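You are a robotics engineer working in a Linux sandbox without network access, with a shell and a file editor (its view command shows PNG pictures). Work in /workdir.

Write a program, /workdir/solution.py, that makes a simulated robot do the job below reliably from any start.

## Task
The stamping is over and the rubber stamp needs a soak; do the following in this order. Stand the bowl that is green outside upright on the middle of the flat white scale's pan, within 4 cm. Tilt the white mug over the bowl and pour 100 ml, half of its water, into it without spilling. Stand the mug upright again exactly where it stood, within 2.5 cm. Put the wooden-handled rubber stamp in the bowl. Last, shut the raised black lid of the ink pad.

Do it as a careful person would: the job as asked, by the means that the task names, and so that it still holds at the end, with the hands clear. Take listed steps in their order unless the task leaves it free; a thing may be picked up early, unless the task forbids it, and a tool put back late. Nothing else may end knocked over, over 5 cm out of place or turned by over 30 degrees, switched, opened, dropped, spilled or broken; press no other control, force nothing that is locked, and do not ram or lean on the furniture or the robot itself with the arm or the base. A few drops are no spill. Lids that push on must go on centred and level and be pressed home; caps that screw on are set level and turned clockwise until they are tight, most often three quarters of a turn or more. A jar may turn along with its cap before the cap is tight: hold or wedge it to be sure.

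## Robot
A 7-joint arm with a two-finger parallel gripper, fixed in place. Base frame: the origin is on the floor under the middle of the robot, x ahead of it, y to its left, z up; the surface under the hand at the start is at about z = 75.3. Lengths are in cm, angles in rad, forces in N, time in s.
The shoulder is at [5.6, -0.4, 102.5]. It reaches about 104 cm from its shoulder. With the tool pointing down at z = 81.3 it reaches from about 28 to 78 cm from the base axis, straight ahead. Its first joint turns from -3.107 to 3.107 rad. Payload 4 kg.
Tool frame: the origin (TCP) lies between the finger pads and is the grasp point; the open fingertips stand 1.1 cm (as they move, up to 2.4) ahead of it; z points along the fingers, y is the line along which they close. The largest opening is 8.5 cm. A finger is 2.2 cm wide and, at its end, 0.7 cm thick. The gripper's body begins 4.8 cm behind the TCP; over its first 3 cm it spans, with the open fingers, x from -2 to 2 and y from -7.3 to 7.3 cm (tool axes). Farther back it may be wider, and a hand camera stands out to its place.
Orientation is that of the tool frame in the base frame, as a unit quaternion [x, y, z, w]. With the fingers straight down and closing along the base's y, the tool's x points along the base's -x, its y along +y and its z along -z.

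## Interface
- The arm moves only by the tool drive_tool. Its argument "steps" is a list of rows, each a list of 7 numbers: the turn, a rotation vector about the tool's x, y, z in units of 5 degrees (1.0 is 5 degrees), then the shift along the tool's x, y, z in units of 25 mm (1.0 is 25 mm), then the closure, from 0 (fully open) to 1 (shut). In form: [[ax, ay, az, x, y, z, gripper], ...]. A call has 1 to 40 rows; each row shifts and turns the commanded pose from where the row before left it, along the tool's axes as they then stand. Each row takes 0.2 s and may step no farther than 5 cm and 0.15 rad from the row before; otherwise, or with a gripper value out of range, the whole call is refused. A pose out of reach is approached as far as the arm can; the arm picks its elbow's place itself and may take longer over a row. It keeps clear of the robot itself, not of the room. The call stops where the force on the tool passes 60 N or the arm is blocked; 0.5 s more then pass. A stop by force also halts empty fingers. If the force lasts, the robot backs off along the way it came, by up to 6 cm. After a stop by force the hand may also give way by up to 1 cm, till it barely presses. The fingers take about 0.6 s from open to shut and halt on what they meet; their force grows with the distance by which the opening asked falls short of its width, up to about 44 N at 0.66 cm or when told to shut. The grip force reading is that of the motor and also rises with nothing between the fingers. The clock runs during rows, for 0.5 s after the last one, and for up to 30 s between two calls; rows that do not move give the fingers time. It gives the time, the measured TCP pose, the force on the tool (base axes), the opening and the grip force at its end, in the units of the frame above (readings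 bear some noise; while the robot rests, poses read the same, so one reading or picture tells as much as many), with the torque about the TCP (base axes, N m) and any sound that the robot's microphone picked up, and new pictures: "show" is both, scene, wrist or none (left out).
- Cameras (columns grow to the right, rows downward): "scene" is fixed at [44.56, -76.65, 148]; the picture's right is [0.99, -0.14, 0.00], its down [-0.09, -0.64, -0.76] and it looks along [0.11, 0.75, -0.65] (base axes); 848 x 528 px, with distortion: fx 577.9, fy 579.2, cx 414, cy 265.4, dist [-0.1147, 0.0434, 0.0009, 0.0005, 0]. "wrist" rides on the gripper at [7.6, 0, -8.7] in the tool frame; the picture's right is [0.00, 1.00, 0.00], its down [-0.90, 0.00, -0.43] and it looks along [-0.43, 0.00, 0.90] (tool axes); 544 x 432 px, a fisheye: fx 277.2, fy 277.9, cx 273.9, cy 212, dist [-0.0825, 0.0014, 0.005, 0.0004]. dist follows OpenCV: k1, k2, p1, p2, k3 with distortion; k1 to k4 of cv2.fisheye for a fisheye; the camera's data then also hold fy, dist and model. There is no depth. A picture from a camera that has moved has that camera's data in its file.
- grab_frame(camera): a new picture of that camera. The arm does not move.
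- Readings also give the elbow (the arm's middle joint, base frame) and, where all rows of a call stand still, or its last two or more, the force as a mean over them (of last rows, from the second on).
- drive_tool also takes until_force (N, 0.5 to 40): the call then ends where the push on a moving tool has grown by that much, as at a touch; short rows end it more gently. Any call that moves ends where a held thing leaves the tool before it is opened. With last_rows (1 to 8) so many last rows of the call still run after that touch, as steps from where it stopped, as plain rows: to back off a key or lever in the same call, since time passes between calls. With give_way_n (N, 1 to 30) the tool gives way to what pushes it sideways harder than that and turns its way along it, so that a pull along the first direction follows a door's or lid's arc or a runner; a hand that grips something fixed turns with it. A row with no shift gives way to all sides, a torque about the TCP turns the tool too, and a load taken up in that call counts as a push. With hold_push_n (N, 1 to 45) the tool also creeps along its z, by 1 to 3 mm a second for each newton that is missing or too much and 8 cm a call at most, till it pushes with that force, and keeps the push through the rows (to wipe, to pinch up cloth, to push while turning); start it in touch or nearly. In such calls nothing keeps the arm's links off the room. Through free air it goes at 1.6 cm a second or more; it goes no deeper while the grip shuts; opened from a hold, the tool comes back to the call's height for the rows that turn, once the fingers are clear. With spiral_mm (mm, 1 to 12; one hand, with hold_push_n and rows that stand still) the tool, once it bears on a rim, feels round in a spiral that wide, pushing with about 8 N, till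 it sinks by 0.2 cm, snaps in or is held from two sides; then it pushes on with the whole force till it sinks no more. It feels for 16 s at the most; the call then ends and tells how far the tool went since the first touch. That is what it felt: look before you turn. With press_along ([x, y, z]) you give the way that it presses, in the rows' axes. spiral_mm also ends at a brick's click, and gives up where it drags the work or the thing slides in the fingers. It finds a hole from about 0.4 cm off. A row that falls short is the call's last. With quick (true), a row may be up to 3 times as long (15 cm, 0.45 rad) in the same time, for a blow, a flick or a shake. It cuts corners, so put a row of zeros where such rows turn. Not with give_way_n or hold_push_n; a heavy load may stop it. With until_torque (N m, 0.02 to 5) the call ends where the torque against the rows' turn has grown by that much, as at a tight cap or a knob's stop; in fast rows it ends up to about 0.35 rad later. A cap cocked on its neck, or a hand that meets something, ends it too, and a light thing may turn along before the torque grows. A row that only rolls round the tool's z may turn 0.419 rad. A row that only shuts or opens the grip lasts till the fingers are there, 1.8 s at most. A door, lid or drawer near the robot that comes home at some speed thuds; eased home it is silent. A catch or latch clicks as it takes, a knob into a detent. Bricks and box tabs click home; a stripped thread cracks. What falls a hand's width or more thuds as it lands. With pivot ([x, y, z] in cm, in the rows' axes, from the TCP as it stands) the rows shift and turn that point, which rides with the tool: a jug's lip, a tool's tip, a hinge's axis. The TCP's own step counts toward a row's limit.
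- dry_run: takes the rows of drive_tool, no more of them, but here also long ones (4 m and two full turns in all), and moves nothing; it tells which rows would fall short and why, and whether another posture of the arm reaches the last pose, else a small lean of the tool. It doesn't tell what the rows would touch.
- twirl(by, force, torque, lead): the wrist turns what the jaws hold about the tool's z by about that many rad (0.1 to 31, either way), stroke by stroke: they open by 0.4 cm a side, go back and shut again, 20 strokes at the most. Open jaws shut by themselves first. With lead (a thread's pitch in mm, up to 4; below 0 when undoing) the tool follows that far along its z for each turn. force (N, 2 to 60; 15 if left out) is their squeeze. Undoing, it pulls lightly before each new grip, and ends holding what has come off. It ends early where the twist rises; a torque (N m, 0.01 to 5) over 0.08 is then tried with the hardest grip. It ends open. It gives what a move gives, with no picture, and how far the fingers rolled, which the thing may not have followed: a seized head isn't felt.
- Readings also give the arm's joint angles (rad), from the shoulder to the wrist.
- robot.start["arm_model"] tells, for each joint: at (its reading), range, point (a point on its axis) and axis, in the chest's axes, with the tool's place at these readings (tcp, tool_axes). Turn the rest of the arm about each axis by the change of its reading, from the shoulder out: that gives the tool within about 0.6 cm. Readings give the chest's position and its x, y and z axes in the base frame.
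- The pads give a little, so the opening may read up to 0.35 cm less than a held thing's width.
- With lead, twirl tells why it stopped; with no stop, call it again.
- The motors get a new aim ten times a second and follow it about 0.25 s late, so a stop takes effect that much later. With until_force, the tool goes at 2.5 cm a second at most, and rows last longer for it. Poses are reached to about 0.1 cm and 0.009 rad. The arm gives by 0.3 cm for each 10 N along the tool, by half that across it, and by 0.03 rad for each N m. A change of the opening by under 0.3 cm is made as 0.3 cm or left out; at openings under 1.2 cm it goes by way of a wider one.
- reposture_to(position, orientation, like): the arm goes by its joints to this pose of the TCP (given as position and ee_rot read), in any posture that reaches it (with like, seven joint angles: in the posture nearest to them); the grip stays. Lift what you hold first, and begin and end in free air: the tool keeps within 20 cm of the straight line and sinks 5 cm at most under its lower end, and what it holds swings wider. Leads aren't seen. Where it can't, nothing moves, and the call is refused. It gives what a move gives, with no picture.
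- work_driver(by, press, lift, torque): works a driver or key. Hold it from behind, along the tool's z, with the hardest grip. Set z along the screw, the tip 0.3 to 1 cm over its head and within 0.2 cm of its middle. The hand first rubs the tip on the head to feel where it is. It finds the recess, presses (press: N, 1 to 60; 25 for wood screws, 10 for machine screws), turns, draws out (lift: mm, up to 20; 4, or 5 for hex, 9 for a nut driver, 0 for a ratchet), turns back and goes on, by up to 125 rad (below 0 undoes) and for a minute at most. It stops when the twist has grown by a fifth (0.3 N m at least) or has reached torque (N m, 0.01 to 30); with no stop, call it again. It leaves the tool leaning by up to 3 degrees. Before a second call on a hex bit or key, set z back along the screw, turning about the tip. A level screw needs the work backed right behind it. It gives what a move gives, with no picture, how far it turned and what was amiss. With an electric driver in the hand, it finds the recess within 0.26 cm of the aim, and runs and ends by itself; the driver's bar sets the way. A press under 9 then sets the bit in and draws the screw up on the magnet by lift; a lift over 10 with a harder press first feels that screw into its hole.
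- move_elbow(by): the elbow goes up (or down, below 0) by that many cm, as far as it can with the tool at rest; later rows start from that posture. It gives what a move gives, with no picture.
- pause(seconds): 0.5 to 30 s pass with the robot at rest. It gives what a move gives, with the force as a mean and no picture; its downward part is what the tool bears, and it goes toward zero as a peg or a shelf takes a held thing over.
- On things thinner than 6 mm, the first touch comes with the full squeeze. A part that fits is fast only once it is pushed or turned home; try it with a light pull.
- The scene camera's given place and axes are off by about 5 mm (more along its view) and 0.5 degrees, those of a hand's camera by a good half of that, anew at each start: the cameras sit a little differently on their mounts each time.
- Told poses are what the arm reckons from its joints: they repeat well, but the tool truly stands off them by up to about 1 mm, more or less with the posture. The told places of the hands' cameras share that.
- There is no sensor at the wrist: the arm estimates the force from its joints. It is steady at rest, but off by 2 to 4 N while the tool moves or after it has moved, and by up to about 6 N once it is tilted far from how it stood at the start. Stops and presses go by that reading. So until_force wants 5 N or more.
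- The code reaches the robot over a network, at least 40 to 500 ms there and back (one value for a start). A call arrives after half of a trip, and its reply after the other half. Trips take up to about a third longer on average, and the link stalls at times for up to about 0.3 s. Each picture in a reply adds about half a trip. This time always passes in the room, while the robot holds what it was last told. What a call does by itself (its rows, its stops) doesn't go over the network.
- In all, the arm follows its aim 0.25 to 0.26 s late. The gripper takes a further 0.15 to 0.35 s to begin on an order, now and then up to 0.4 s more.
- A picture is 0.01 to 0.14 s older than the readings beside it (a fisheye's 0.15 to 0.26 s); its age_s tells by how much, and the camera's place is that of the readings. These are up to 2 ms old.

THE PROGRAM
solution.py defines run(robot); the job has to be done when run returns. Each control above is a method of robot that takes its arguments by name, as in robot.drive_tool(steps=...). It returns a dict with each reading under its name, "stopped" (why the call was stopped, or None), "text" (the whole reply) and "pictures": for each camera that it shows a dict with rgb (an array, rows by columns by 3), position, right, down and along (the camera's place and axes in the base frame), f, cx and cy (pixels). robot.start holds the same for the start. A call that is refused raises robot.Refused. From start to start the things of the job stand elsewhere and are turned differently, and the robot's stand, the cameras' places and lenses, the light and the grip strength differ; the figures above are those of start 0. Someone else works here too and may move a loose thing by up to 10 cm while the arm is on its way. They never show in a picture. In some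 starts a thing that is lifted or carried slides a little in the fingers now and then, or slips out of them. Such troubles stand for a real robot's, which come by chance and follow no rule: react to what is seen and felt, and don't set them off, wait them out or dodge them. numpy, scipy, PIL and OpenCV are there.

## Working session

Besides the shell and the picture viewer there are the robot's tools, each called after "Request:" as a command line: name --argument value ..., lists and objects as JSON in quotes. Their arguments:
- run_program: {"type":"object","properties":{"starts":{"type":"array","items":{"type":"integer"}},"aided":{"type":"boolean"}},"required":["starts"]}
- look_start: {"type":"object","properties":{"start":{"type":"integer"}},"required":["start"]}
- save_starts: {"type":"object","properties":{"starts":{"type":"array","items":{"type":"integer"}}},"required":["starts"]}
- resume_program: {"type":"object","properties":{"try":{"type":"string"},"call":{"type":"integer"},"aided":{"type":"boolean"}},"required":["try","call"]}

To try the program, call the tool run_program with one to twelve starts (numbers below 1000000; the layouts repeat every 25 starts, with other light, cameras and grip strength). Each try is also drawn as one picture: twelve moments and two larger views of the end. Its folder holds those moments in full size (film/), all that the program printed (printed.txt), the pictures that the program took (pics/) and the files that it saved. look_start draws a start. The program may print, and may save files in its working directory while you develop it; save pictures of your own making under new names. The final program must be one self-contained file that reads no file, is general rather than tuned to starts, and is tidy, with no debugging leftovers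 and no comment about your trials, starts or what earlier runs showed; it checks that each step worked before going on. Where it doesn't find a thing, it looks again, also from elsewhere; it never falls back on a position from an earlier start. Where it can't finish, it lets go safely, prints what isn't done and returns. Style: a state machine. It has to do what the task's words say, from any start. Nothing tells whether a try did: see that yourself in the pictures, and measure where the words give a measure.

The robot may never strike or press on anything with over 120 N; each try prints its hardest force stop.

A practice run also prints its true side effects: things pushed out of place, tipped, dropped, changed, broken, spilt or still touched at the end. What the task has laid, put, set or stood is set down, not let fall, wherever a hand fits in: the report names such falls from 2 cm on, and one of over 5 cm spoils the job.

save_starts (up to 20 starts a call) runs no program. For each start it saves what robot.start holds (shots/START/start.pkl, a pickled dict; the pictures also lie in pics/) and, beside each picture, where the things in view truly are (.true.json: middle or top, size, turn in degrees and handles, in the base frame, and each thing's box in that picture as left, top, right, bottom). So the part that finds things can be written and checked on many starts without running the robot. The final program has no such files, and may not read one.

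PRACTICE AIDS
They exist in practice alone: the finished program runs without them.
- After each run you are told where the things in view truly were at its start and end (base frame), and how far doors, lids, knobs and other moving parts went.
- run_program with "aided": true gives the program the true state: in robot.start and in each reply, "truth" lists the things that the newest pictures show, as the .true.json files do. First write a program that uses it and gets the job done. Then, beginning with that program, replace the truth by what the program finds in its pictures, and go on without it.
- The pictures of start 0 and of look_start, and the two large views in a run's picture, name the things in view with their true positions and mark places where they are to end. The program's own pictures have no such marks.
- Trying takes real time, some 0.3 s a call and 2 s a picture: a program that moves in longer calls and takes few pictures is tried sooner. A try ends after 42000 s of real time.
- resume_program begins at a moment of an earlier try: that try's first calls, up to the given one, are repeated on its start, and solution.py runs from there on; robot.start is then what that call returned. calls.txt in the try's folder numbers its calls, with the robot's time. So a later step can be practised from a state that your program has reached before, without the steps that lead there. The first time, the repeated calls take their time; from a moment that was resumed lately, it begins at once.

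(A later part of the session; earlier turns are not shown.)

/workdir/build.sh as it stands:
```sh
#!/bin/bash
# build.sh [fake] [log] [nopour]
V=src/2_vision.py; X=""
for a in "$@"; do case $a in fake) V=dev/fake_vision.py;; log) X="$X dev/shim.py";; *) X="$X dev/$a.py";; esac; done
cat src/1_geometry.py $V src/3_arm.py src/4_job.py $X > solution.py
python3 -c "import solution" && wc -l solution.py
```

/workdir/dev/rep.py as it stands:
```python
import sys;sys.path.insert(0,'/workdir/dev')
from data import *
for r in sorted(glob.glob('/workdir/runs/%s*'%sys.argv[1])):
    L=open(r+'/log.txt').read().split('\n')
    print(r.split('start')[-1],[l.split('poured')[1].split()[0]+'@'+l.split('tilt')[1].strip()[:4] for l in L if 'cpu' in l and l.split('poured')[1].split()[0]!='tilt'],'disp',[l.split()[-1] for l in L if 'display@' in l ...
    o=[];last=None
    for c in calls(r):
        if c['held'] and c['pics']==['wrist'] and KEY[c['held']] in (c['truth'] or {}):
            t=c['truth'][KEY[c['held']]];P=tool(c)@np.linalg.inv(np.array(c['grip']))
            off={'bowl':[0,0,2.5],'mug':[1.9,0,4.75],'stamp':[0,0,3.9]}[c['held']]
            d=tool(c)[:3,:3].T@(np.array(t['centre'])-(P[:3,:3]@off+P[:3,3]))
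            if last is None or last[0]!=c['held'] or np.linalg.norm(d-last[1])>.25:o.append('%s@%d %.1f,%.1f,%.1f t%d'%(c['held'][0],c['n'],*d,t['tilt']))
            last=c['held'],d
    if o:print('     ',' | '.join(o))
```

```bash
cd /workdir && ./build.sh && cmp solution.py tmp/final_024.py && echo restored
python3 dev/rep.py 025 | cut -c1-170 | sed -e 's/disp \[[^]]*\]//' ; grep -E "STATE|EXC|display|rim@" runs/025_start364/log.txt | sed -n '6,60p' | cut -c1-75
```

```text
1209 solution.py
restored
337 ['0@0.0', '57@58.0', '98@65.1']  [] [' [ 0.05 -0.09] mount [-0.42  0.07]', ' [0.12
      b@37 0.6,0.3,0.7 t3 | m@63 0.2,0.2,0.1 t0
350 ['0@0.0', '57@58.0', '97@65.1']  [] [' [ 0.09 -0.07] mount [0.14 0.16]', ' [ 0.07 -0.04] mount [0.14 0.16
      b@37 0.7,0.4,-0.0 t6 | m@63 0.1,-0.1,-0.1 t0
351 ['0@0.0', '39@58.0', '92@67.0', '93@68.3', '94@69.5']  [] [' [ 0.01 -0.05] mo
      b@37 0.6,-0.3,-0.1 t5 | m@63 0.0,0.0,-0.0 t0 | m@83 0.2,0.0,0.5 t5
353 ['0@0.0', '40@58.0', '88@67.0', '103@69.0']  [] [' [ 0.09 -0.07] mount [-0.06 -0.04]', ' [ 
      b@37 0.7,0.3,-0.1 t4 | m@63 0.2,-0.1,0.0 t0 | m@83 0.4,-0.3,0.5 t7 | m@111 0.2,-0.2,0.7 t7
358 ['0@0.0', '57@58.0', '98@65.1']  [] [' [-0.08  0.13] mount [-0.05 -0.08]', ' [0.11 0.05] mount [-0.05 -0.
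      b@37 0.6,-0.2,0.1 t4 | m@63 0.1,0.2,0.1 t0
359 ['0@0.0', '55@58.0', '100@65.5']  [] [' [ 0.03 -0.15] mount [-0.03  0.22]', ' [ 0.21 -0.28] mount [-0.03 
      b@37 0.8,0.3,-0.1 t5 | m@63 0.1,-0.2,0.1 t0
364 ['0.0@0.0', '0@0.0', '55@58.0', '85@65.5', '106@68.0']  ["Trouble('the arm was stopped on i
      b@37 0.5,-0.4,0.5 t6 | m@64 -0.0,0.1,-0.0 t0 | m@132 -0.2,0.3,0.5 t1
369 ['0@0.0', '56@58.0', '97@65.3']  [] [' [ 0.06 -0.04] mount [0.03 0.18]', ' [-0.04 -0.02] mount [0.03 0.18
      b@37 0.6,0.3,-0.1 t4 | m@63 0.1,0.1,-0.0 t0
402 ['0@0.0', '55@58.0', '97@65.5']  ["Trouble('the bowl has been moved')"] [' [ 0.1  -0.05] mount [-0.09 -0.
      b@51 0.2,0.1,1.4 t2 | m@78 0.2,-0.1,0.1 t0
405 ['0@0.0', '64@58.0', '99@64.0']  [] [' [-0.08 -0.08] mount [ 0.03 -0.2 ]', ' [-0.07 -0.01] mount [ 0.03 -
      b@37 0.3,-0.3,0.5 t6 | m@64 -0.1,0.1,-0.1 t0 | m@84 -0.4,-0.1,0.2 t2 | m@100 -0.2,-0.1,-0.1 t2
407 ['0@0.0', '59@58.0', '101@64.8']  [] [' [-0.25 -0.25] mount [-0.13  0.19]', ' [-0.07 -0.13] mount [-0.13 
      b@37 0.5,0.1,-0.1 t3 | m@63 0.0,-0.1,0.0 t0
411 ['0@0.0', '44@58.0', '46@67.0', '113@76.0']  [] [' [-0.06  0.04] mount [-0.43 -0.13]', ' [-
      b@37 0.6,-0.4,-0.0 t5 | m@63 0.0,-0.0,0.0 t0 | m@83 0.2,-0.1,0.4 t3 | m@97 1.1,-0.1,1.3 t18 | m@111 0.2,-0.2,0.9 t11
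STATE check_bowl call 42 t 106.3 q [-0.86, 0.67, -0.78, 1.97, 0.42, 0.18, -
STATE check_mug call 50 t 113.2 q [-0.42, 0.32, -0.58, 2.03, 0.6, 0.35, -0.
STATE pick_mug call 54 t 118.8 q [0.02, 0.85, -0.48, 1.28, 0.82, 0.45, -0.5
    rim@58 [ 0.08 -0.1   0.24] grip 
    rim@64 [0.08 0.03 0.06] grip [-0.23  0.19  7.2 ]
STATE weigh call 64 t 136.4 q [-0.3, 1.49, -1.3, 0.89, 0.88, 0.62, 0.6]
  EXC Trouble('the arm was stopped on its way')
STATE recover call 67 t 141.0 q [-0.3, 1.38, -1.31, 0.87, 0.83, 0.7, 0.58]
  EXC Trouble('the mug has slipped out of the fingers')
STATE recover call 68 t 142.9 q [-0.3, 1.38, -1.31, 0.87, 0.83, 0.7, 0.58]
STATE check_mug call 70 t 146.2 q [-0.29, 1.33, -1.32, 0.84, 0.8, 0.76, 0.5
STATE pick_mug call 74 t 149.5 q [-0.01, 1.04, -0.82, 0.88, 0.88, 0.93, -0.
    rim@78 [-0.12 -0.07  0.3 ] grip 
    rim@84 [0.08 0.08 0.09] grip [-0.23  0.19  7.2 ]
STATE weigh call 84 t 167.6 q [-0.31, 1.51, -1.32, 0.84, 0.82, 0.68, 0.72]
    display@90 223
    display@92 223
    rim@92 [0.08 0.15 0.09] grip [-0.23  0.19  7.2 ]
STATE pour call 92 t 185.8 q [-1.24, 1.43, -1.59, 1.37, 0.66, 1.18, 1.15]
STATE weigh call 97 t 209.1 q [-1.05, 0.92, -1.09, 2.06, 0.87, 0.04, 0.23]
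    display@104 278
    display@106 278
    rim@106 [0.08 0.03 0.06] grip [-0.3   0.21  7.2 ]
STATE pour call 106 t 222.4 q [-1.23, 1.44, -1.62, 1.36, 0.69, 1.2, 1.13]
STATE weigh call 111 t 245.4 q [-1.06, 0.93, -1.11, 2.05, 0.92, 0.08, 0.19]
    display@118 308
    display@120 308
    rim@120 [0.05 0.1  0.12] grip [-0.25  0.2   7.23]
STATE pour call 120 t 258.8 q [-1.24, 1.46, -1.65, 1.37, 0.73, 1.2, 1.1]
STATE weigh call 125 t 280.4 q [-1.05, 0.93, -1.1, 2.06, 1.0, 0.05, 0.11]
    display@132 329
    display@134 329
    rim@134 [ 0.13  0.03 -0.45] grip [-0.28  0.18  7.2 ]
STATE return_mug call 134 t 293.5 q [-1.23, 1.48, -1.67, 1.37, 0.75, 1.22, 
STATE check_mug call 141 t 316.3 q [-0.3, 1.41, -1.36, 0.87, 0.9, 0.72, 0.5
STATE check_stamp call 145 t 319.5 q [-0.02, 1.06, -0.88, 0.88, 0.96, 0.96,
    display@149 329
    rim@183 [0.1  0.08 0.27] grip 
    display@199 389
```

```bash
cd /workdir && cmp solution.py tmp/final_024.py && echo same && wc -l solution.py src/* && cat src/4_job.py
```

```text
same
  1209 solution.py
   162 src/1_geometry.py
   330 src/2_vision.py
   199 src/3_arm.py
   518 src/4_job.py
  2418 total

# ---------------------------------------------------------------- the job

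AMOUNT, SHORTFALL = 100.0, 6.0
FIRST_TILT, FIRST_AMOUNT, ML_PER_RAD = rad(58), 58.0, 6.0 / rad(1)
OPENINGS = {'bowl': 4.3, 'mug': WIDEST, 'stamp': 4.8}
HELD_WIDTHS = {'bowl': (0.5, 2.2), 'mug': (7.3, 8.1), 'stamp': (1.2, 3.6)}
TURNS = rad(np.arange(0, 360, 15))
TRUST = 0.08
SWING = 5.0


def way_out(tool):
    """The upward direction in the plane of the finger pads."""
    return unit(UP - tool[:3, 1] * tool[2, 1])


def crowding(gaps):
    return (np.maximum(2.5 - gaps, 0) / 0.8) ** 2 + UNREACHABLE * (gaps < -0.3)


def turning(tools, start):
    """The cost of turning the tool from one pose to each of some others."""
    return 3 - np.einsum('nij,ij->n', tools[:, :3, :3], start[:3, :3])


def ways_over(targets):
    """A function that gives, for a grasp, the ways on to these places, and their costs."""
    return lambda grasp: (shifted(targets @ grasp, UP * 6)[:, None], np.zeros(len(targets)))


class Job:
    """The states of the job, each of which returns the next, and the skills they share."""

    def __init__(self, robot):
        self.robot, self.arm = robot, Arm(robot)
        self.places = {}
        self.mount_error = np.zeros(3)
        self.held = self.grip = None
        self.mug_home = self.rim_bias = self.tare = self.tilt = None
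        self.poured, self.lid = 0.0, 'raised'
        self.done, self.troubles = set(), 0

    # -- moving

    @property
    def carried(self):
        """The pose of the held thing."""
        return self.arm.tool @ np.linalg.inv(self.grip)

    @property
    def sag(self):
        """How much lower the held thing may come to hang: a stamp taken on its side can swing down."""
        return SWING if self.held and is_lying(self.places[self.held]) else 0.0

    def load(self):
        """Balls round the held thing, in the tool frame."""
        return placed(np.linalg.inv(self.grip), BULK[self.held]) if self.held else np.zeros((0, 4))

    def bulk(self):
        return np.r_[hand_bulk(max(self.arm.opening, self.arm.width)), self.load()]

    def obstacles(self, *but):
        return np.concatenate([np.zeros((0, 4))] + [placed(place, BULK[name]) for name, place in self.places.items()
                                                    if name in BULK and name not in (self.held, *but)])

    def check_load(self):
        if self.held and self.arm.width < 0.1:
            name, self.held, thing = self.held, None, self.carried
            self.places[name] = grounded(name, standing(thing[:3, 3], azimuth_of(thing[:3, 0])), self.places)
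            raise Trouble(f'the {name} has slipped out of the fingers')

    def move(self, goal, **options):
        if self.held:
            options = {'speed': 10.0, 'rate': 0.4, **options}
        arrived = self.arm.move(goal, **options)
        self.check_load()
        if not arrived:
            raise Trouble('the arm was stopped on its way')

    def travel(self, goal):
        """Go to the goal by the lowest way that keeps clear of everything."""
        start, bulk, obstacles = self.arm.tool, self.bulk(), self.obstacles()
        for level in min(start[2, 3], goal[2, 3]) + np.arange(30):
            a, b = (shifted(end, UP * max(level - end[2, 3], 0)) for end in (start, goal))
            way = shifted(self.arm.swing(a, b, np.linspace(0, 1, 24)), -UP * self.sag)
            if clearance(way, bulk, obstacles).min() > 2.0 and headroom(way, bulk).min() > CLUTTER_TOP + 1.5:
                break
        for corner in (a, b, goal):
            if norm(corner[:3, 3] - self.arm.tool[:3, 3]) > 0.3 or norm(turn_between(corner, self.arm.tool)) > 0.02:
                self.move(corner, round_base=True)

    def choose(self, ways, costs):
        """The index of the cheapest of some ways, each a list of poses, that the arm can go.

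        After troubles chance has a say, so that a step is not tried again in the very same way.
        """
        costs = costs + self.arm.strain(ways).max(-1)
        chance = np.random.default_rng(self.troubles).random(len(costs)) * min(self.troubles, 4) / 2
        for index in np.argsort(costs + chance)[:15]:
            if costs[index] < UNREACHABLE and self.arm.reaches(ways[index]):
                return index
        raise Trouble('no way is within reach')

    # -- looking

    def see(self, *cameras):
        blockers = np.r_[self.arm.bulk(), placed(self.arm.tool, self.load())]
        errors = {'wrist': self.arm.tool[:3, :3] @ self.mount_error, 'scene': 0.0}
        return [View(self.robot.grab_frame(camera=camera)['pictures'][camera], blockers, errors[camera])
                for camera in cameras]

    def look_at(self, target, distance, side=0.0, dip=rad(75)):
        """Bring the hand's camera to a point, as nearly from the wanted side as the arm can."""
        azimuth = self.arm.bearing(target) + side
        changes = rad([(a, d) for a in range(-45, 46, 15) for d in range(-20, 41, 10)])
        tools = np.array([camera_over(target, distance, azimuth + a, dip + d) for a, d in changes])
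        self.arm.opening = WIDEST
        costs = (changes ** 2).sum(1) * 10 + crowding(clearance(tools, self.bulk(), self.obstacles()) - 1.5)
        self.travel(tools[self.choose(tools[:, None], costs)])

    def update(self, views, *but):
        """Take up what has not been seen yet, and follow what has plainly been moved."""
        for name, model in MODELS.items():
            known = self.places.get(name)
            if name in (self.held, *but) or known is not None and weigh_up(model, views, known) > model.least:
                continue
            place = find(name, views, self.places, TRUST)
            if place is not None and (known is None or apart(place, known) > 4):
                self.places[name] = place

    def search(self, name):
        """Look over the table from one place after another till the thing shows."""
        middle = self.arm.bearing(self.middle())
        for side, radius in ((0, 65), (0, 40), (-35, 70), (-35, 42), (35, 70), (35, 42), (70, 55), (-70, 55)):
            spot = self.arm.shoulder + heading(middle + rad(side)) * radius
            self.look_at(np.r_[spot[:2], TABLE], 42, dip=rad(80))
            self.update(self.see('wrist', 'scene'))
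            if name in self.places:
                return
        raise Trouble(f'the {name} is not to be seen')

    def middle(self):
        """The middle of the job's things, as far as they are known."""
        known = [place[:3, 3] for name, place in self.places.items() if name != 'flask']
        return np.mean(known or [self.arm.tool[:3, 3]], 0)

    def inspect(self, name, side=0.0, dip=rad(75)):
        """Find where a thing stands now, from close by."""
        for aside in rad([0, 0, 35, -35]):
            if name not in self.places:
                self.search(name)
            before = self.places[name]
            self.look_at(MODELS[name].centre(before), MODELS[name].distance, side + aside, dip)
            views = self.see('wrist', 'scene')
            place = find(name, views[:1], self.places)
            if place is None:
                del self.places[name]
                self.update(views)
                continue
            self.places[name] = place
            self.update(views, name)
            if apart(place, before) < 5:
                return place
        raise Trouble(f'the {name} cannot be made out')

    def stands(self, name, home, slack):
        """Look whether a thing is in its place, and note its step as done or not."""
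        self.done.discard(name)
        if norm(MODELS[name].centre(self.inspect(name))[:2] - home[:2, 3]) <= slack:
            self.done.add(name)
        return name in self.done

    def confirm(self, name, view, slack):
        """See that a thing is still where it was, unless it is mostly hidden, and give its pose in this view."""
        before = self.places[name]
        place = find(name, [view], self.places, TRUST)
        if place is None and MODELS[name].score(view, before)[1] < 0.6:
            return before
        if place is None or apart(place, before) > slack:
            self.places[name] = before if place is None else place
            raise Trouble(f'the {name} has been moved')
        return place

    # -- handling

    def pick(self, name, grasps, onward):
        """Take a thing by the grasp that best suits its surroundings and the ways it may go on."""
        bulk, obstacles = hand_bulk(OPENINGS[name]), self.obstacles(name)
        ways, costs = [], []
        for grasp, cost in grasps:
            tool = self.places[name] @ grasp
            way = np.array([shifted(tool, way_out(tool) * 5), tool, shifted(tool, UP * 7)])
            later, extra = onward(grasp)
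            best = np.argmin(self.arm.strain(later).max(-1) + extra + turning(later[:, 0], tool))
            ways.append([*way, *later[best]])
            costs.append(cost + extra[best] + crowding(clearance(way[:2], bulk, obstacles).min()))
        best = self.choose(np.array(ways), np.array(costs))
        over, tool = ways[best][:2]
        self.arm.opening = OPENINGS[name]
        self.travel(shifted(over, UP * 2))
        self.move(over)
        before, view = self.places[name], self.see('wrist')[0]
        correction = (self.confirm(name, view, 1.3) - before)[:3, 3]
        if name == 'mug':
            correction += rim_shift(view, shifted(before, correction)) * [1, 1, 0]
        self.places[name], over, tool = shifted([before, over, tool], correction)
        try:
            self.close_on(name, over, tool)
        except Trouble:
            self.arm.grip(OPENINGS[name])
            self.move(over)
            raise
        self.held, self.grip = name, grasps[best][0]

    def close_on(self, name, over, tool):
        self.move(over)
        if self.arm.feel(tool, 8, step=0.5):
            raise Trouble(f'the fingers met something on their way to the {name}')
        views = self.see('wrist', 'scene')
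        self.confirm(name, views[0], 0.9)
        self.update(views, name)
        self.arm.grip(0.0)
        least, most = HELD_WIDTHS[name]
        if not least < self.arm.width < most:
            raise Trouble(f'the fingers have missed the {name}')

    def put(self, targets, support=None):
        """Set the held thing down at the handiest of some poses."""
        tools = targets @ self.grip
        ways = np.stack([shifted(tools, UP * (6 + self.sag)), tools], 1)
        gaps = clearance(tools, hand_bulk(OPENINGS[self.held]), self.obstacles(support))
        best = self.choose(ways, crowding(gaps) + turning(tools, self.arm.tool))
        over, tool = ways[best]
        self.travel(over)
        if support:
            self.confirm(support, self.see('wrist')[0], 1.5)
        self.move(shifted(over, -UP * 2.5))
        for _ in range(2):
            met = self.arm.feel(shifted(tool, -UP * 1.5), 6)
            if not met or self.arm.tool[2, 3] < tool[2, 3] + 0.6:
                break
        self.let_go(targets[best])

    def let_go(self, place):
        name, self.held = self.held, None
        self.places[name] = place
        self.arm.grip(OPENINGS[name])
        self.move(shifted(self.arm.tool, way_out(self.arm.tool) * 6), speed=6.0)

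    def recover(self):
        """After a trouble: put back what is held and get the hand clear."""
        self.arm.wait(1.0)
        self.check_load()
        if self.held:
            home, thing = self.places[self.held], self.carried
            level = standing(np.zeros(3), azimuth_of(thing[:3, 0]) - azimuth_of(home[:3, 0])) @ home @ self.grip
            self.move(pose(level[:3, :3], self.arm.tool[:3, 3] + UP * 2))
            self.put(home[None])
        self.move(shifted(self.arm.tool, UP * max(TABLE + 18 - self.arm.tool[2, 3], 0)))

    def set_aside(self):
        """The last resort: lower what is still held till something bears it, and let go."""
        if self.held:
            self.arm.feel(shifted(self.arm.tool, UP * (TABLE - 1 - self.carried[2, 3])), 6)
            self.let_go(self.carried)

    # -- states

    def survey(self):
        self.update([View(picture, self.arm.bulk()) for picture in self.robot.start['pictures'].values()])
        self.move(shifted(self.arm.tool, UP * max(TABLE + 38 - self.arm.tool[2, 3], 0)))
        azimuth = self.arm.bearing(self.middle())
        spot = self.arm.shoulder + heading(azimuth) * 60
        self.arm.reposture(camera_over(np.r_[spot[:2], TABLE], 50, azimuth, rad(82)))
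        glimpsed, self.places = self.places, {}
        self.update(self.see('wrist', 'scene'))
        self.places = {**glimpsed, **self.places}
        for name in ('scale', 'bowl', 'mug', 'stamp', 'pad'):
            if name not in self.places:
                self.search(name)
        return self.check_camera

    def check_camera(self):
        """Look down on a near thing from three sides: it seems to shift by the camera's error on its mount."""
        name = min(self.places.keys() & {'pad', 'mug', 'bowl'}, key=lambda one: norm(self.places[one][:2, 3]))
        spots, effects = [], []
        for side in rad([-75, 0, 75]):
            spots.extend(self.inspect(name, side, rad(90))[:2, 3])
            effects.extend(np.c_[np.eye(2), -self.arm.tool[:2, :3] @ CAMERA_PLANE.T])
        fit = np.linalg.lstsq(effects, spots, rcond=None)[0]
        if abs(effects @ fit - spots).max() > 0.3 or norm(fit[2:]) > 1.5:
            raise Trouble(f'the views of the {name} do not agree')
        self.mount_error += fit[2:] @ CAMERA_PLANE
        return self.check_bowl

    def check_bowl(self):
        return self.check_mug if self.stands('bowl', self.inspect('scale'), 2.2) else self.pick_bowl

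    def on_pan(self):
        return np.array([standing(self.places['scale'][:3, 3], turn) for turn in TURNS])

    def pick_bowl(self):
        self.pick('bowl', bowl_grasps(), ways_over(self.on_pan()))
        return self.place_bowl

    def place_bowl(self):
        self.put(self.on_pan(), 'scale')
        return self.check_bowl

    def check_mug(self):
        if apart(self.places['bowl'], self.places['scale']) > 3.0:
            return self.check_bowl
        if 'water' in self.done:
            return self.check_stamp if self.stands('mug', self.mug_home, 1.5) else self.pick_mug
        self.inspect('mug')
        return self.pick_mug

    def pours(self, grip):
        """Some poses of a pour, and its cost, for each place on the rim and each way that it may point."""
        lips = np.array([[pouring(self.places['bowl'], turn, rad(tilt)) for tilt in (0, 35, 70)] for turn in TURNS])
        tools, costs = spouts(grip)
        return (lips @ tools[:, None, None]).reshape(-1, 3, 4, 4), np.repeat(costs, len(TURNS))

    def pick_mug(self):
        if 'water' in self.done:
            self.pick('mug', mug_grasps(), ways_over(self.mug_home[None]))
            return self.return_mug
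        self.pick('mug', mug_grasps(), self.pours)
        self.rim_bias = rim_shift(self.see('wrist')[0], self.carried)
        if self.mug_home is None:
            self.mug_home = self.places['mug']
        if self.tilt is not None:
            self.tilt = min(self.tilt, FIRST_TILT + (self.poured - FIRST_AMOUNT) / ML_PER_RAD)
        return self.weigh

    def choose_pour(self):
        """The best pour, as a function that gives the tool's pose for a tilt."""
        ways, costs = self.pours(self.grip)
        gaps = clearance(ways, hand_bulk(self.arm.width), self.obstacles()).min(-1)
        best = self.choose(ways, costs + crowding(gaps + 1.0) + turning(ways[:, 0], self.arm.tool))
        spout, azimuth = spouts(self.grip)[0][best // len(TURNS)], TURNS[best % len(TURNS)]
        return lambda tilt: pouring(self.places['bowl'], azimuth, tilt) @ spout

    def reading_poses(self):
        """Poses near the pour, with their costs, from which the camera sees past the mug to the display."""
        over_bowl = shifted(self.choose_pour()(0.0), UP * 1.5)
        steps = [(x, y, turn) for x in range(-16, 17, 2) for y in range(-16, 17, 2) for turn in (-25, 0, 25)]
        tools = np.array([pose(turned(UP * rad(turn)) @ over_bowl[:3, :3], over_bowl[:3, 3] + [x, y, 0])
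                          for x, y, turn in steps])
        bulk, bowl = self.bulk(), placed(self.places['bowl'], BULK['bowl'])
        costs = norm(np.array(steps) / [8, 8, 40]) ** 2 + crowding(clearance(tools, bulk, self.obstacles()))
        corners = placed(self.places['scale'], DISPLAY + box([-2.5, 0, 2.5], [-1, 1], [0]))
        rim = placed(self.places['bowl'], ring(BOWL_RADIUS, BOWL_HEIGHT, 16))
        for index, tool in enumerate(tools):
            eye, hand = placed(tool, CAMERA_AT[None])[0], placed(tool, bulk)
            off_axis = np.arccos(unit(corners - eye) @ tool[:3, :3] @ CAMERA_AXIS).max()
            costs[index] += ((off_axis / 0.55) ** 4 + 8 * max(1.2 - sight_gap(eye, corners, np.r_[hand, bowl]).min(), 0)
                             + 10 * max((sight_gap(eye, rim, hand) < 0).mean() - 0.3, 0))
        return tools, costs

    def read_scale(self):
        """The grams on the display, once they have settled, and the view that shows them."""
        tools, costs = self.reading_poses()
        for _ in range(4):
            best = self.choose(tools[:, None], costs)
            self.travel(tools[best])
            readings = []
            while len(readings) < 5 and None not in readings:
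                self.arm.wait(1.5)
                view = self.see('wrist')[0]
                readings.append(read_display(view, MODELS['scale'].fit(view, self.places['scale'], 0.9)))
                if len(readings) > 1 and None not in readings and abs(readings[-1] - readings[-2]) <= 2:
                    return readings[-1], view
            costs += 5 * (norm(tools[:, :3, 3] - tools[best, :3, 3]) < 4)
        raise Trouble('the display cannot be read')

    def weigh(self):
        """See how much has been poured, and whether bowl and mug are fit for more."""
        grams, view = self.read_scale()
        if self.tilt is None:
            self.tare = grams
        self.poured = grams - self.tare
        slide = rim_shift(view, self.carried) - self.rim_bias
        self.grip = np.linalg.inv(shifted(self.carried, slide)) @ self.arm.tool
        if self.poured >= AMOUNT - SHORTFALL:
            self.done.add('water')
            return self.return_mug
        if self.grip[2, 3] > MUG_HEIGHT - 1.3 or norm(self.grip[:2, 3]) > 1.4:
            print('The mug has slid in the fingers and is set down for a new grip.')
            return self.return_mug
        if MODELS['bowl'].score(view, self.places['bowl'])[1] > 0.6:
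            self.confirm('bowl', view, 1.5)
        return self.pour

    def pour(self):
        """Tilt the mug as far as the missing water needs, slowly where it runs, and right it."""
        if self.tilt is None:
            brink, tilt = rad(38), FIRST_TILT
        else:
            brink, tilt = self.tilt - rad(6), self.tilt + min((AMOUNT - self.poured) / ML_PER_RAD, rad(9))
        if tilt > rad(90):
            raise Trouble('the mug gives no more water')
        tilted = self.choose_pour()
        upright = tilted(0.0)
        self.travel(shifted(upright, UP * 1.5))
        self.move(upright)
        self.tilt = tilt
        angles = np.r_[brink * eased(0, brink, 1, rad(20)), np.arange(brink, tilt, rad(0.6)), [tilt] * 5,
                       tilt * (1 - eased(0, tilt, 1, rad(30))), [0.0] * 5]
        poured = self.arm.follow([tilted(angle) for angle in angles])
        self.check_load()
        if not poured:
            raise Trouble('the pour was stopped')
        return self.weigh

    def return_mug(self):
        self.put(self.mug_home[None])
        return self.check_mug

    def check_stamp(self):
        if not self.stands('bowl', self.places['scale'], 3.0):
            return self.check_bowl
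        return self.check_lid if self.stands('stamp', self.places['bowl'], 4.5) else self.pick_stamp

    def in_bowl(self):
        """Poses for the stamp in the bowl, upright or on its side as it was found."""
        rest = shifted(LYING, UP * 2.2) if is_lying(self.places['stamp']) else standing(UP * BOWL_FLOOR)
        return np.array([standing(self.places['bowl'][:3, 3], turn) @ rest for turn in TURNS])

    def pick_stamp(self):
        if is_lying(self.places['stamp']):
            self.pick('stamp', fallen_stamp_grasps(), ways_over(shifted(self.in_bowl(), UP * SWING)))
        else:
            self.pick('stamp', stamp_grasps(), ways_over(self.in_bowl()))
        return self.place_stamp

    def place_stamp(self):
        self.put(self.in_bowl(), 'bowl')
        return self.check_stamp

    def looks_shut(self):
        pad = self.places['pad']
        self.look_at(pad[:3, 3], 26, dip=rad(80))
        views = self.see('wrist')
        return ink_in_view(views[0], pad) < 0.05 and find('pad', views, self.places) is None

    def check_lid(self):
        if self.lid == 'raised' or not self.looks_shut():
            self.lid = 'raised'
            self.inspect('pad')
        if self.lid != 'pressed':
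            return self.shut_lid
        self.done.add('lid')
        return self.review

    def shut_lid(self):
        """Fold the lid down with the shut fingertips and press it home."""
        pad = self.places['pad']
        choices = [(turn, pitch) for turn in TURNS for pitch in rad([60, 70, 80, 89])]
        ways = np.array([[behind_lid(pad, aim(turn, pitch), rad(angle)) for angle in (122, 60, 0)]
                         for turn, pitch in choices])
        gaps = np.minimum(clearance(ways, hand_bulk(0.0), self.obstacles('pad')).min(-1),
                          clearance(ways[:, 0], hand_bulk(0.0), placed(pad, BULK['pad'])) + 1.5)
        axes = aim(*choices[self.choose(ways, crowding(gaps) + (ways[:, 0, 2, 2] + 1) * 10)])
        behind, shut = (behind_lid(pad, axes, rad(angle)) for angle in (122, 0))
        self.arm.opening = 0.0
        self.travel(shifted(behind, UP * 5))
        if self.arm.feel(behind, 6, step=0.5):
            self.move(shifted(behind, UP * 5))
            raise Trouble('the fingertips met something behind the lid')
        if self.lid == 'raised':
            self.confirm('pad', self.see('wrist')[0], 2.0)
        self.lid = 'folded'
        self.arm.follow([behind_lid(pad, axes, rad(angle)) for angle in np.linspace(122, 8, 30)], until_force=30)
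        if self.arm.feel(shifted(shut, -UP * 1.5), 10) and abs(self.arm.tool[2, 3] - shut[2, 3] - 0.5) < 0.8:
            self.lid = 'pressed'
        self.move(shifted(self.arm.tool, UP * 10))
        if self.lid != 'pressed':
            raise Trouble('the lid was not felt to come home')
        return self.check_lid

    def review(self):
        """See that bowl and mug are still in their places, and take the hand away."""
        if not (self.stands('bowl', self.places['scale'], 3.0) and self.stands('mug', self.mug_home, 2.0)):
            return self.check_bowl
        self.look_at(self.middle(), 45)
        return None


STEPS = {'bowl': 'stand the bowl on the scale', 'water': 'pour 100 ml into the bowl',
         'mug': 'stand the mug back', 'stamp': 'put the stamp in the bowl', 'lid': 'shut the ink pad'}
MOST_TROUBLES, MOST_STATES = 12, 70


def run(robot):
    job = Job(robot)

    def attempt(step):
        try:
            return step()
        except (Trouble, robot.Refused) as trouble:
            print(f'{step.__name__}: {trouble}')
            job.troubles += 1
            return job.recover

    state = checkpoint = job.survey
    for _ in range(MOST_STATES):
        if state is None or job.troubles >= MOST_TROUBLES:
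            break
        if state.__name__.startswith('check_'):
            checkpoint = state
        state = (attempt(state) or checkpoint) if state == job.recover else attempt(state)
    if state is not None:
        attempt(job.recover)
        attempt(job.set_aside)
    undone = [text for step, text in STEPS.items() if step not in job.done]
    print('Not done: ' + '; '.join(undone) if undone else f'Done; the scale showed {job.poured:.0f} ml.')
```

```bash
cd /workdir; ls; ls tries 2>/dev/null | tail -30
```

```text
build.sh
dev
pics
runs
shots
solution.py
src
start0
tmp
```

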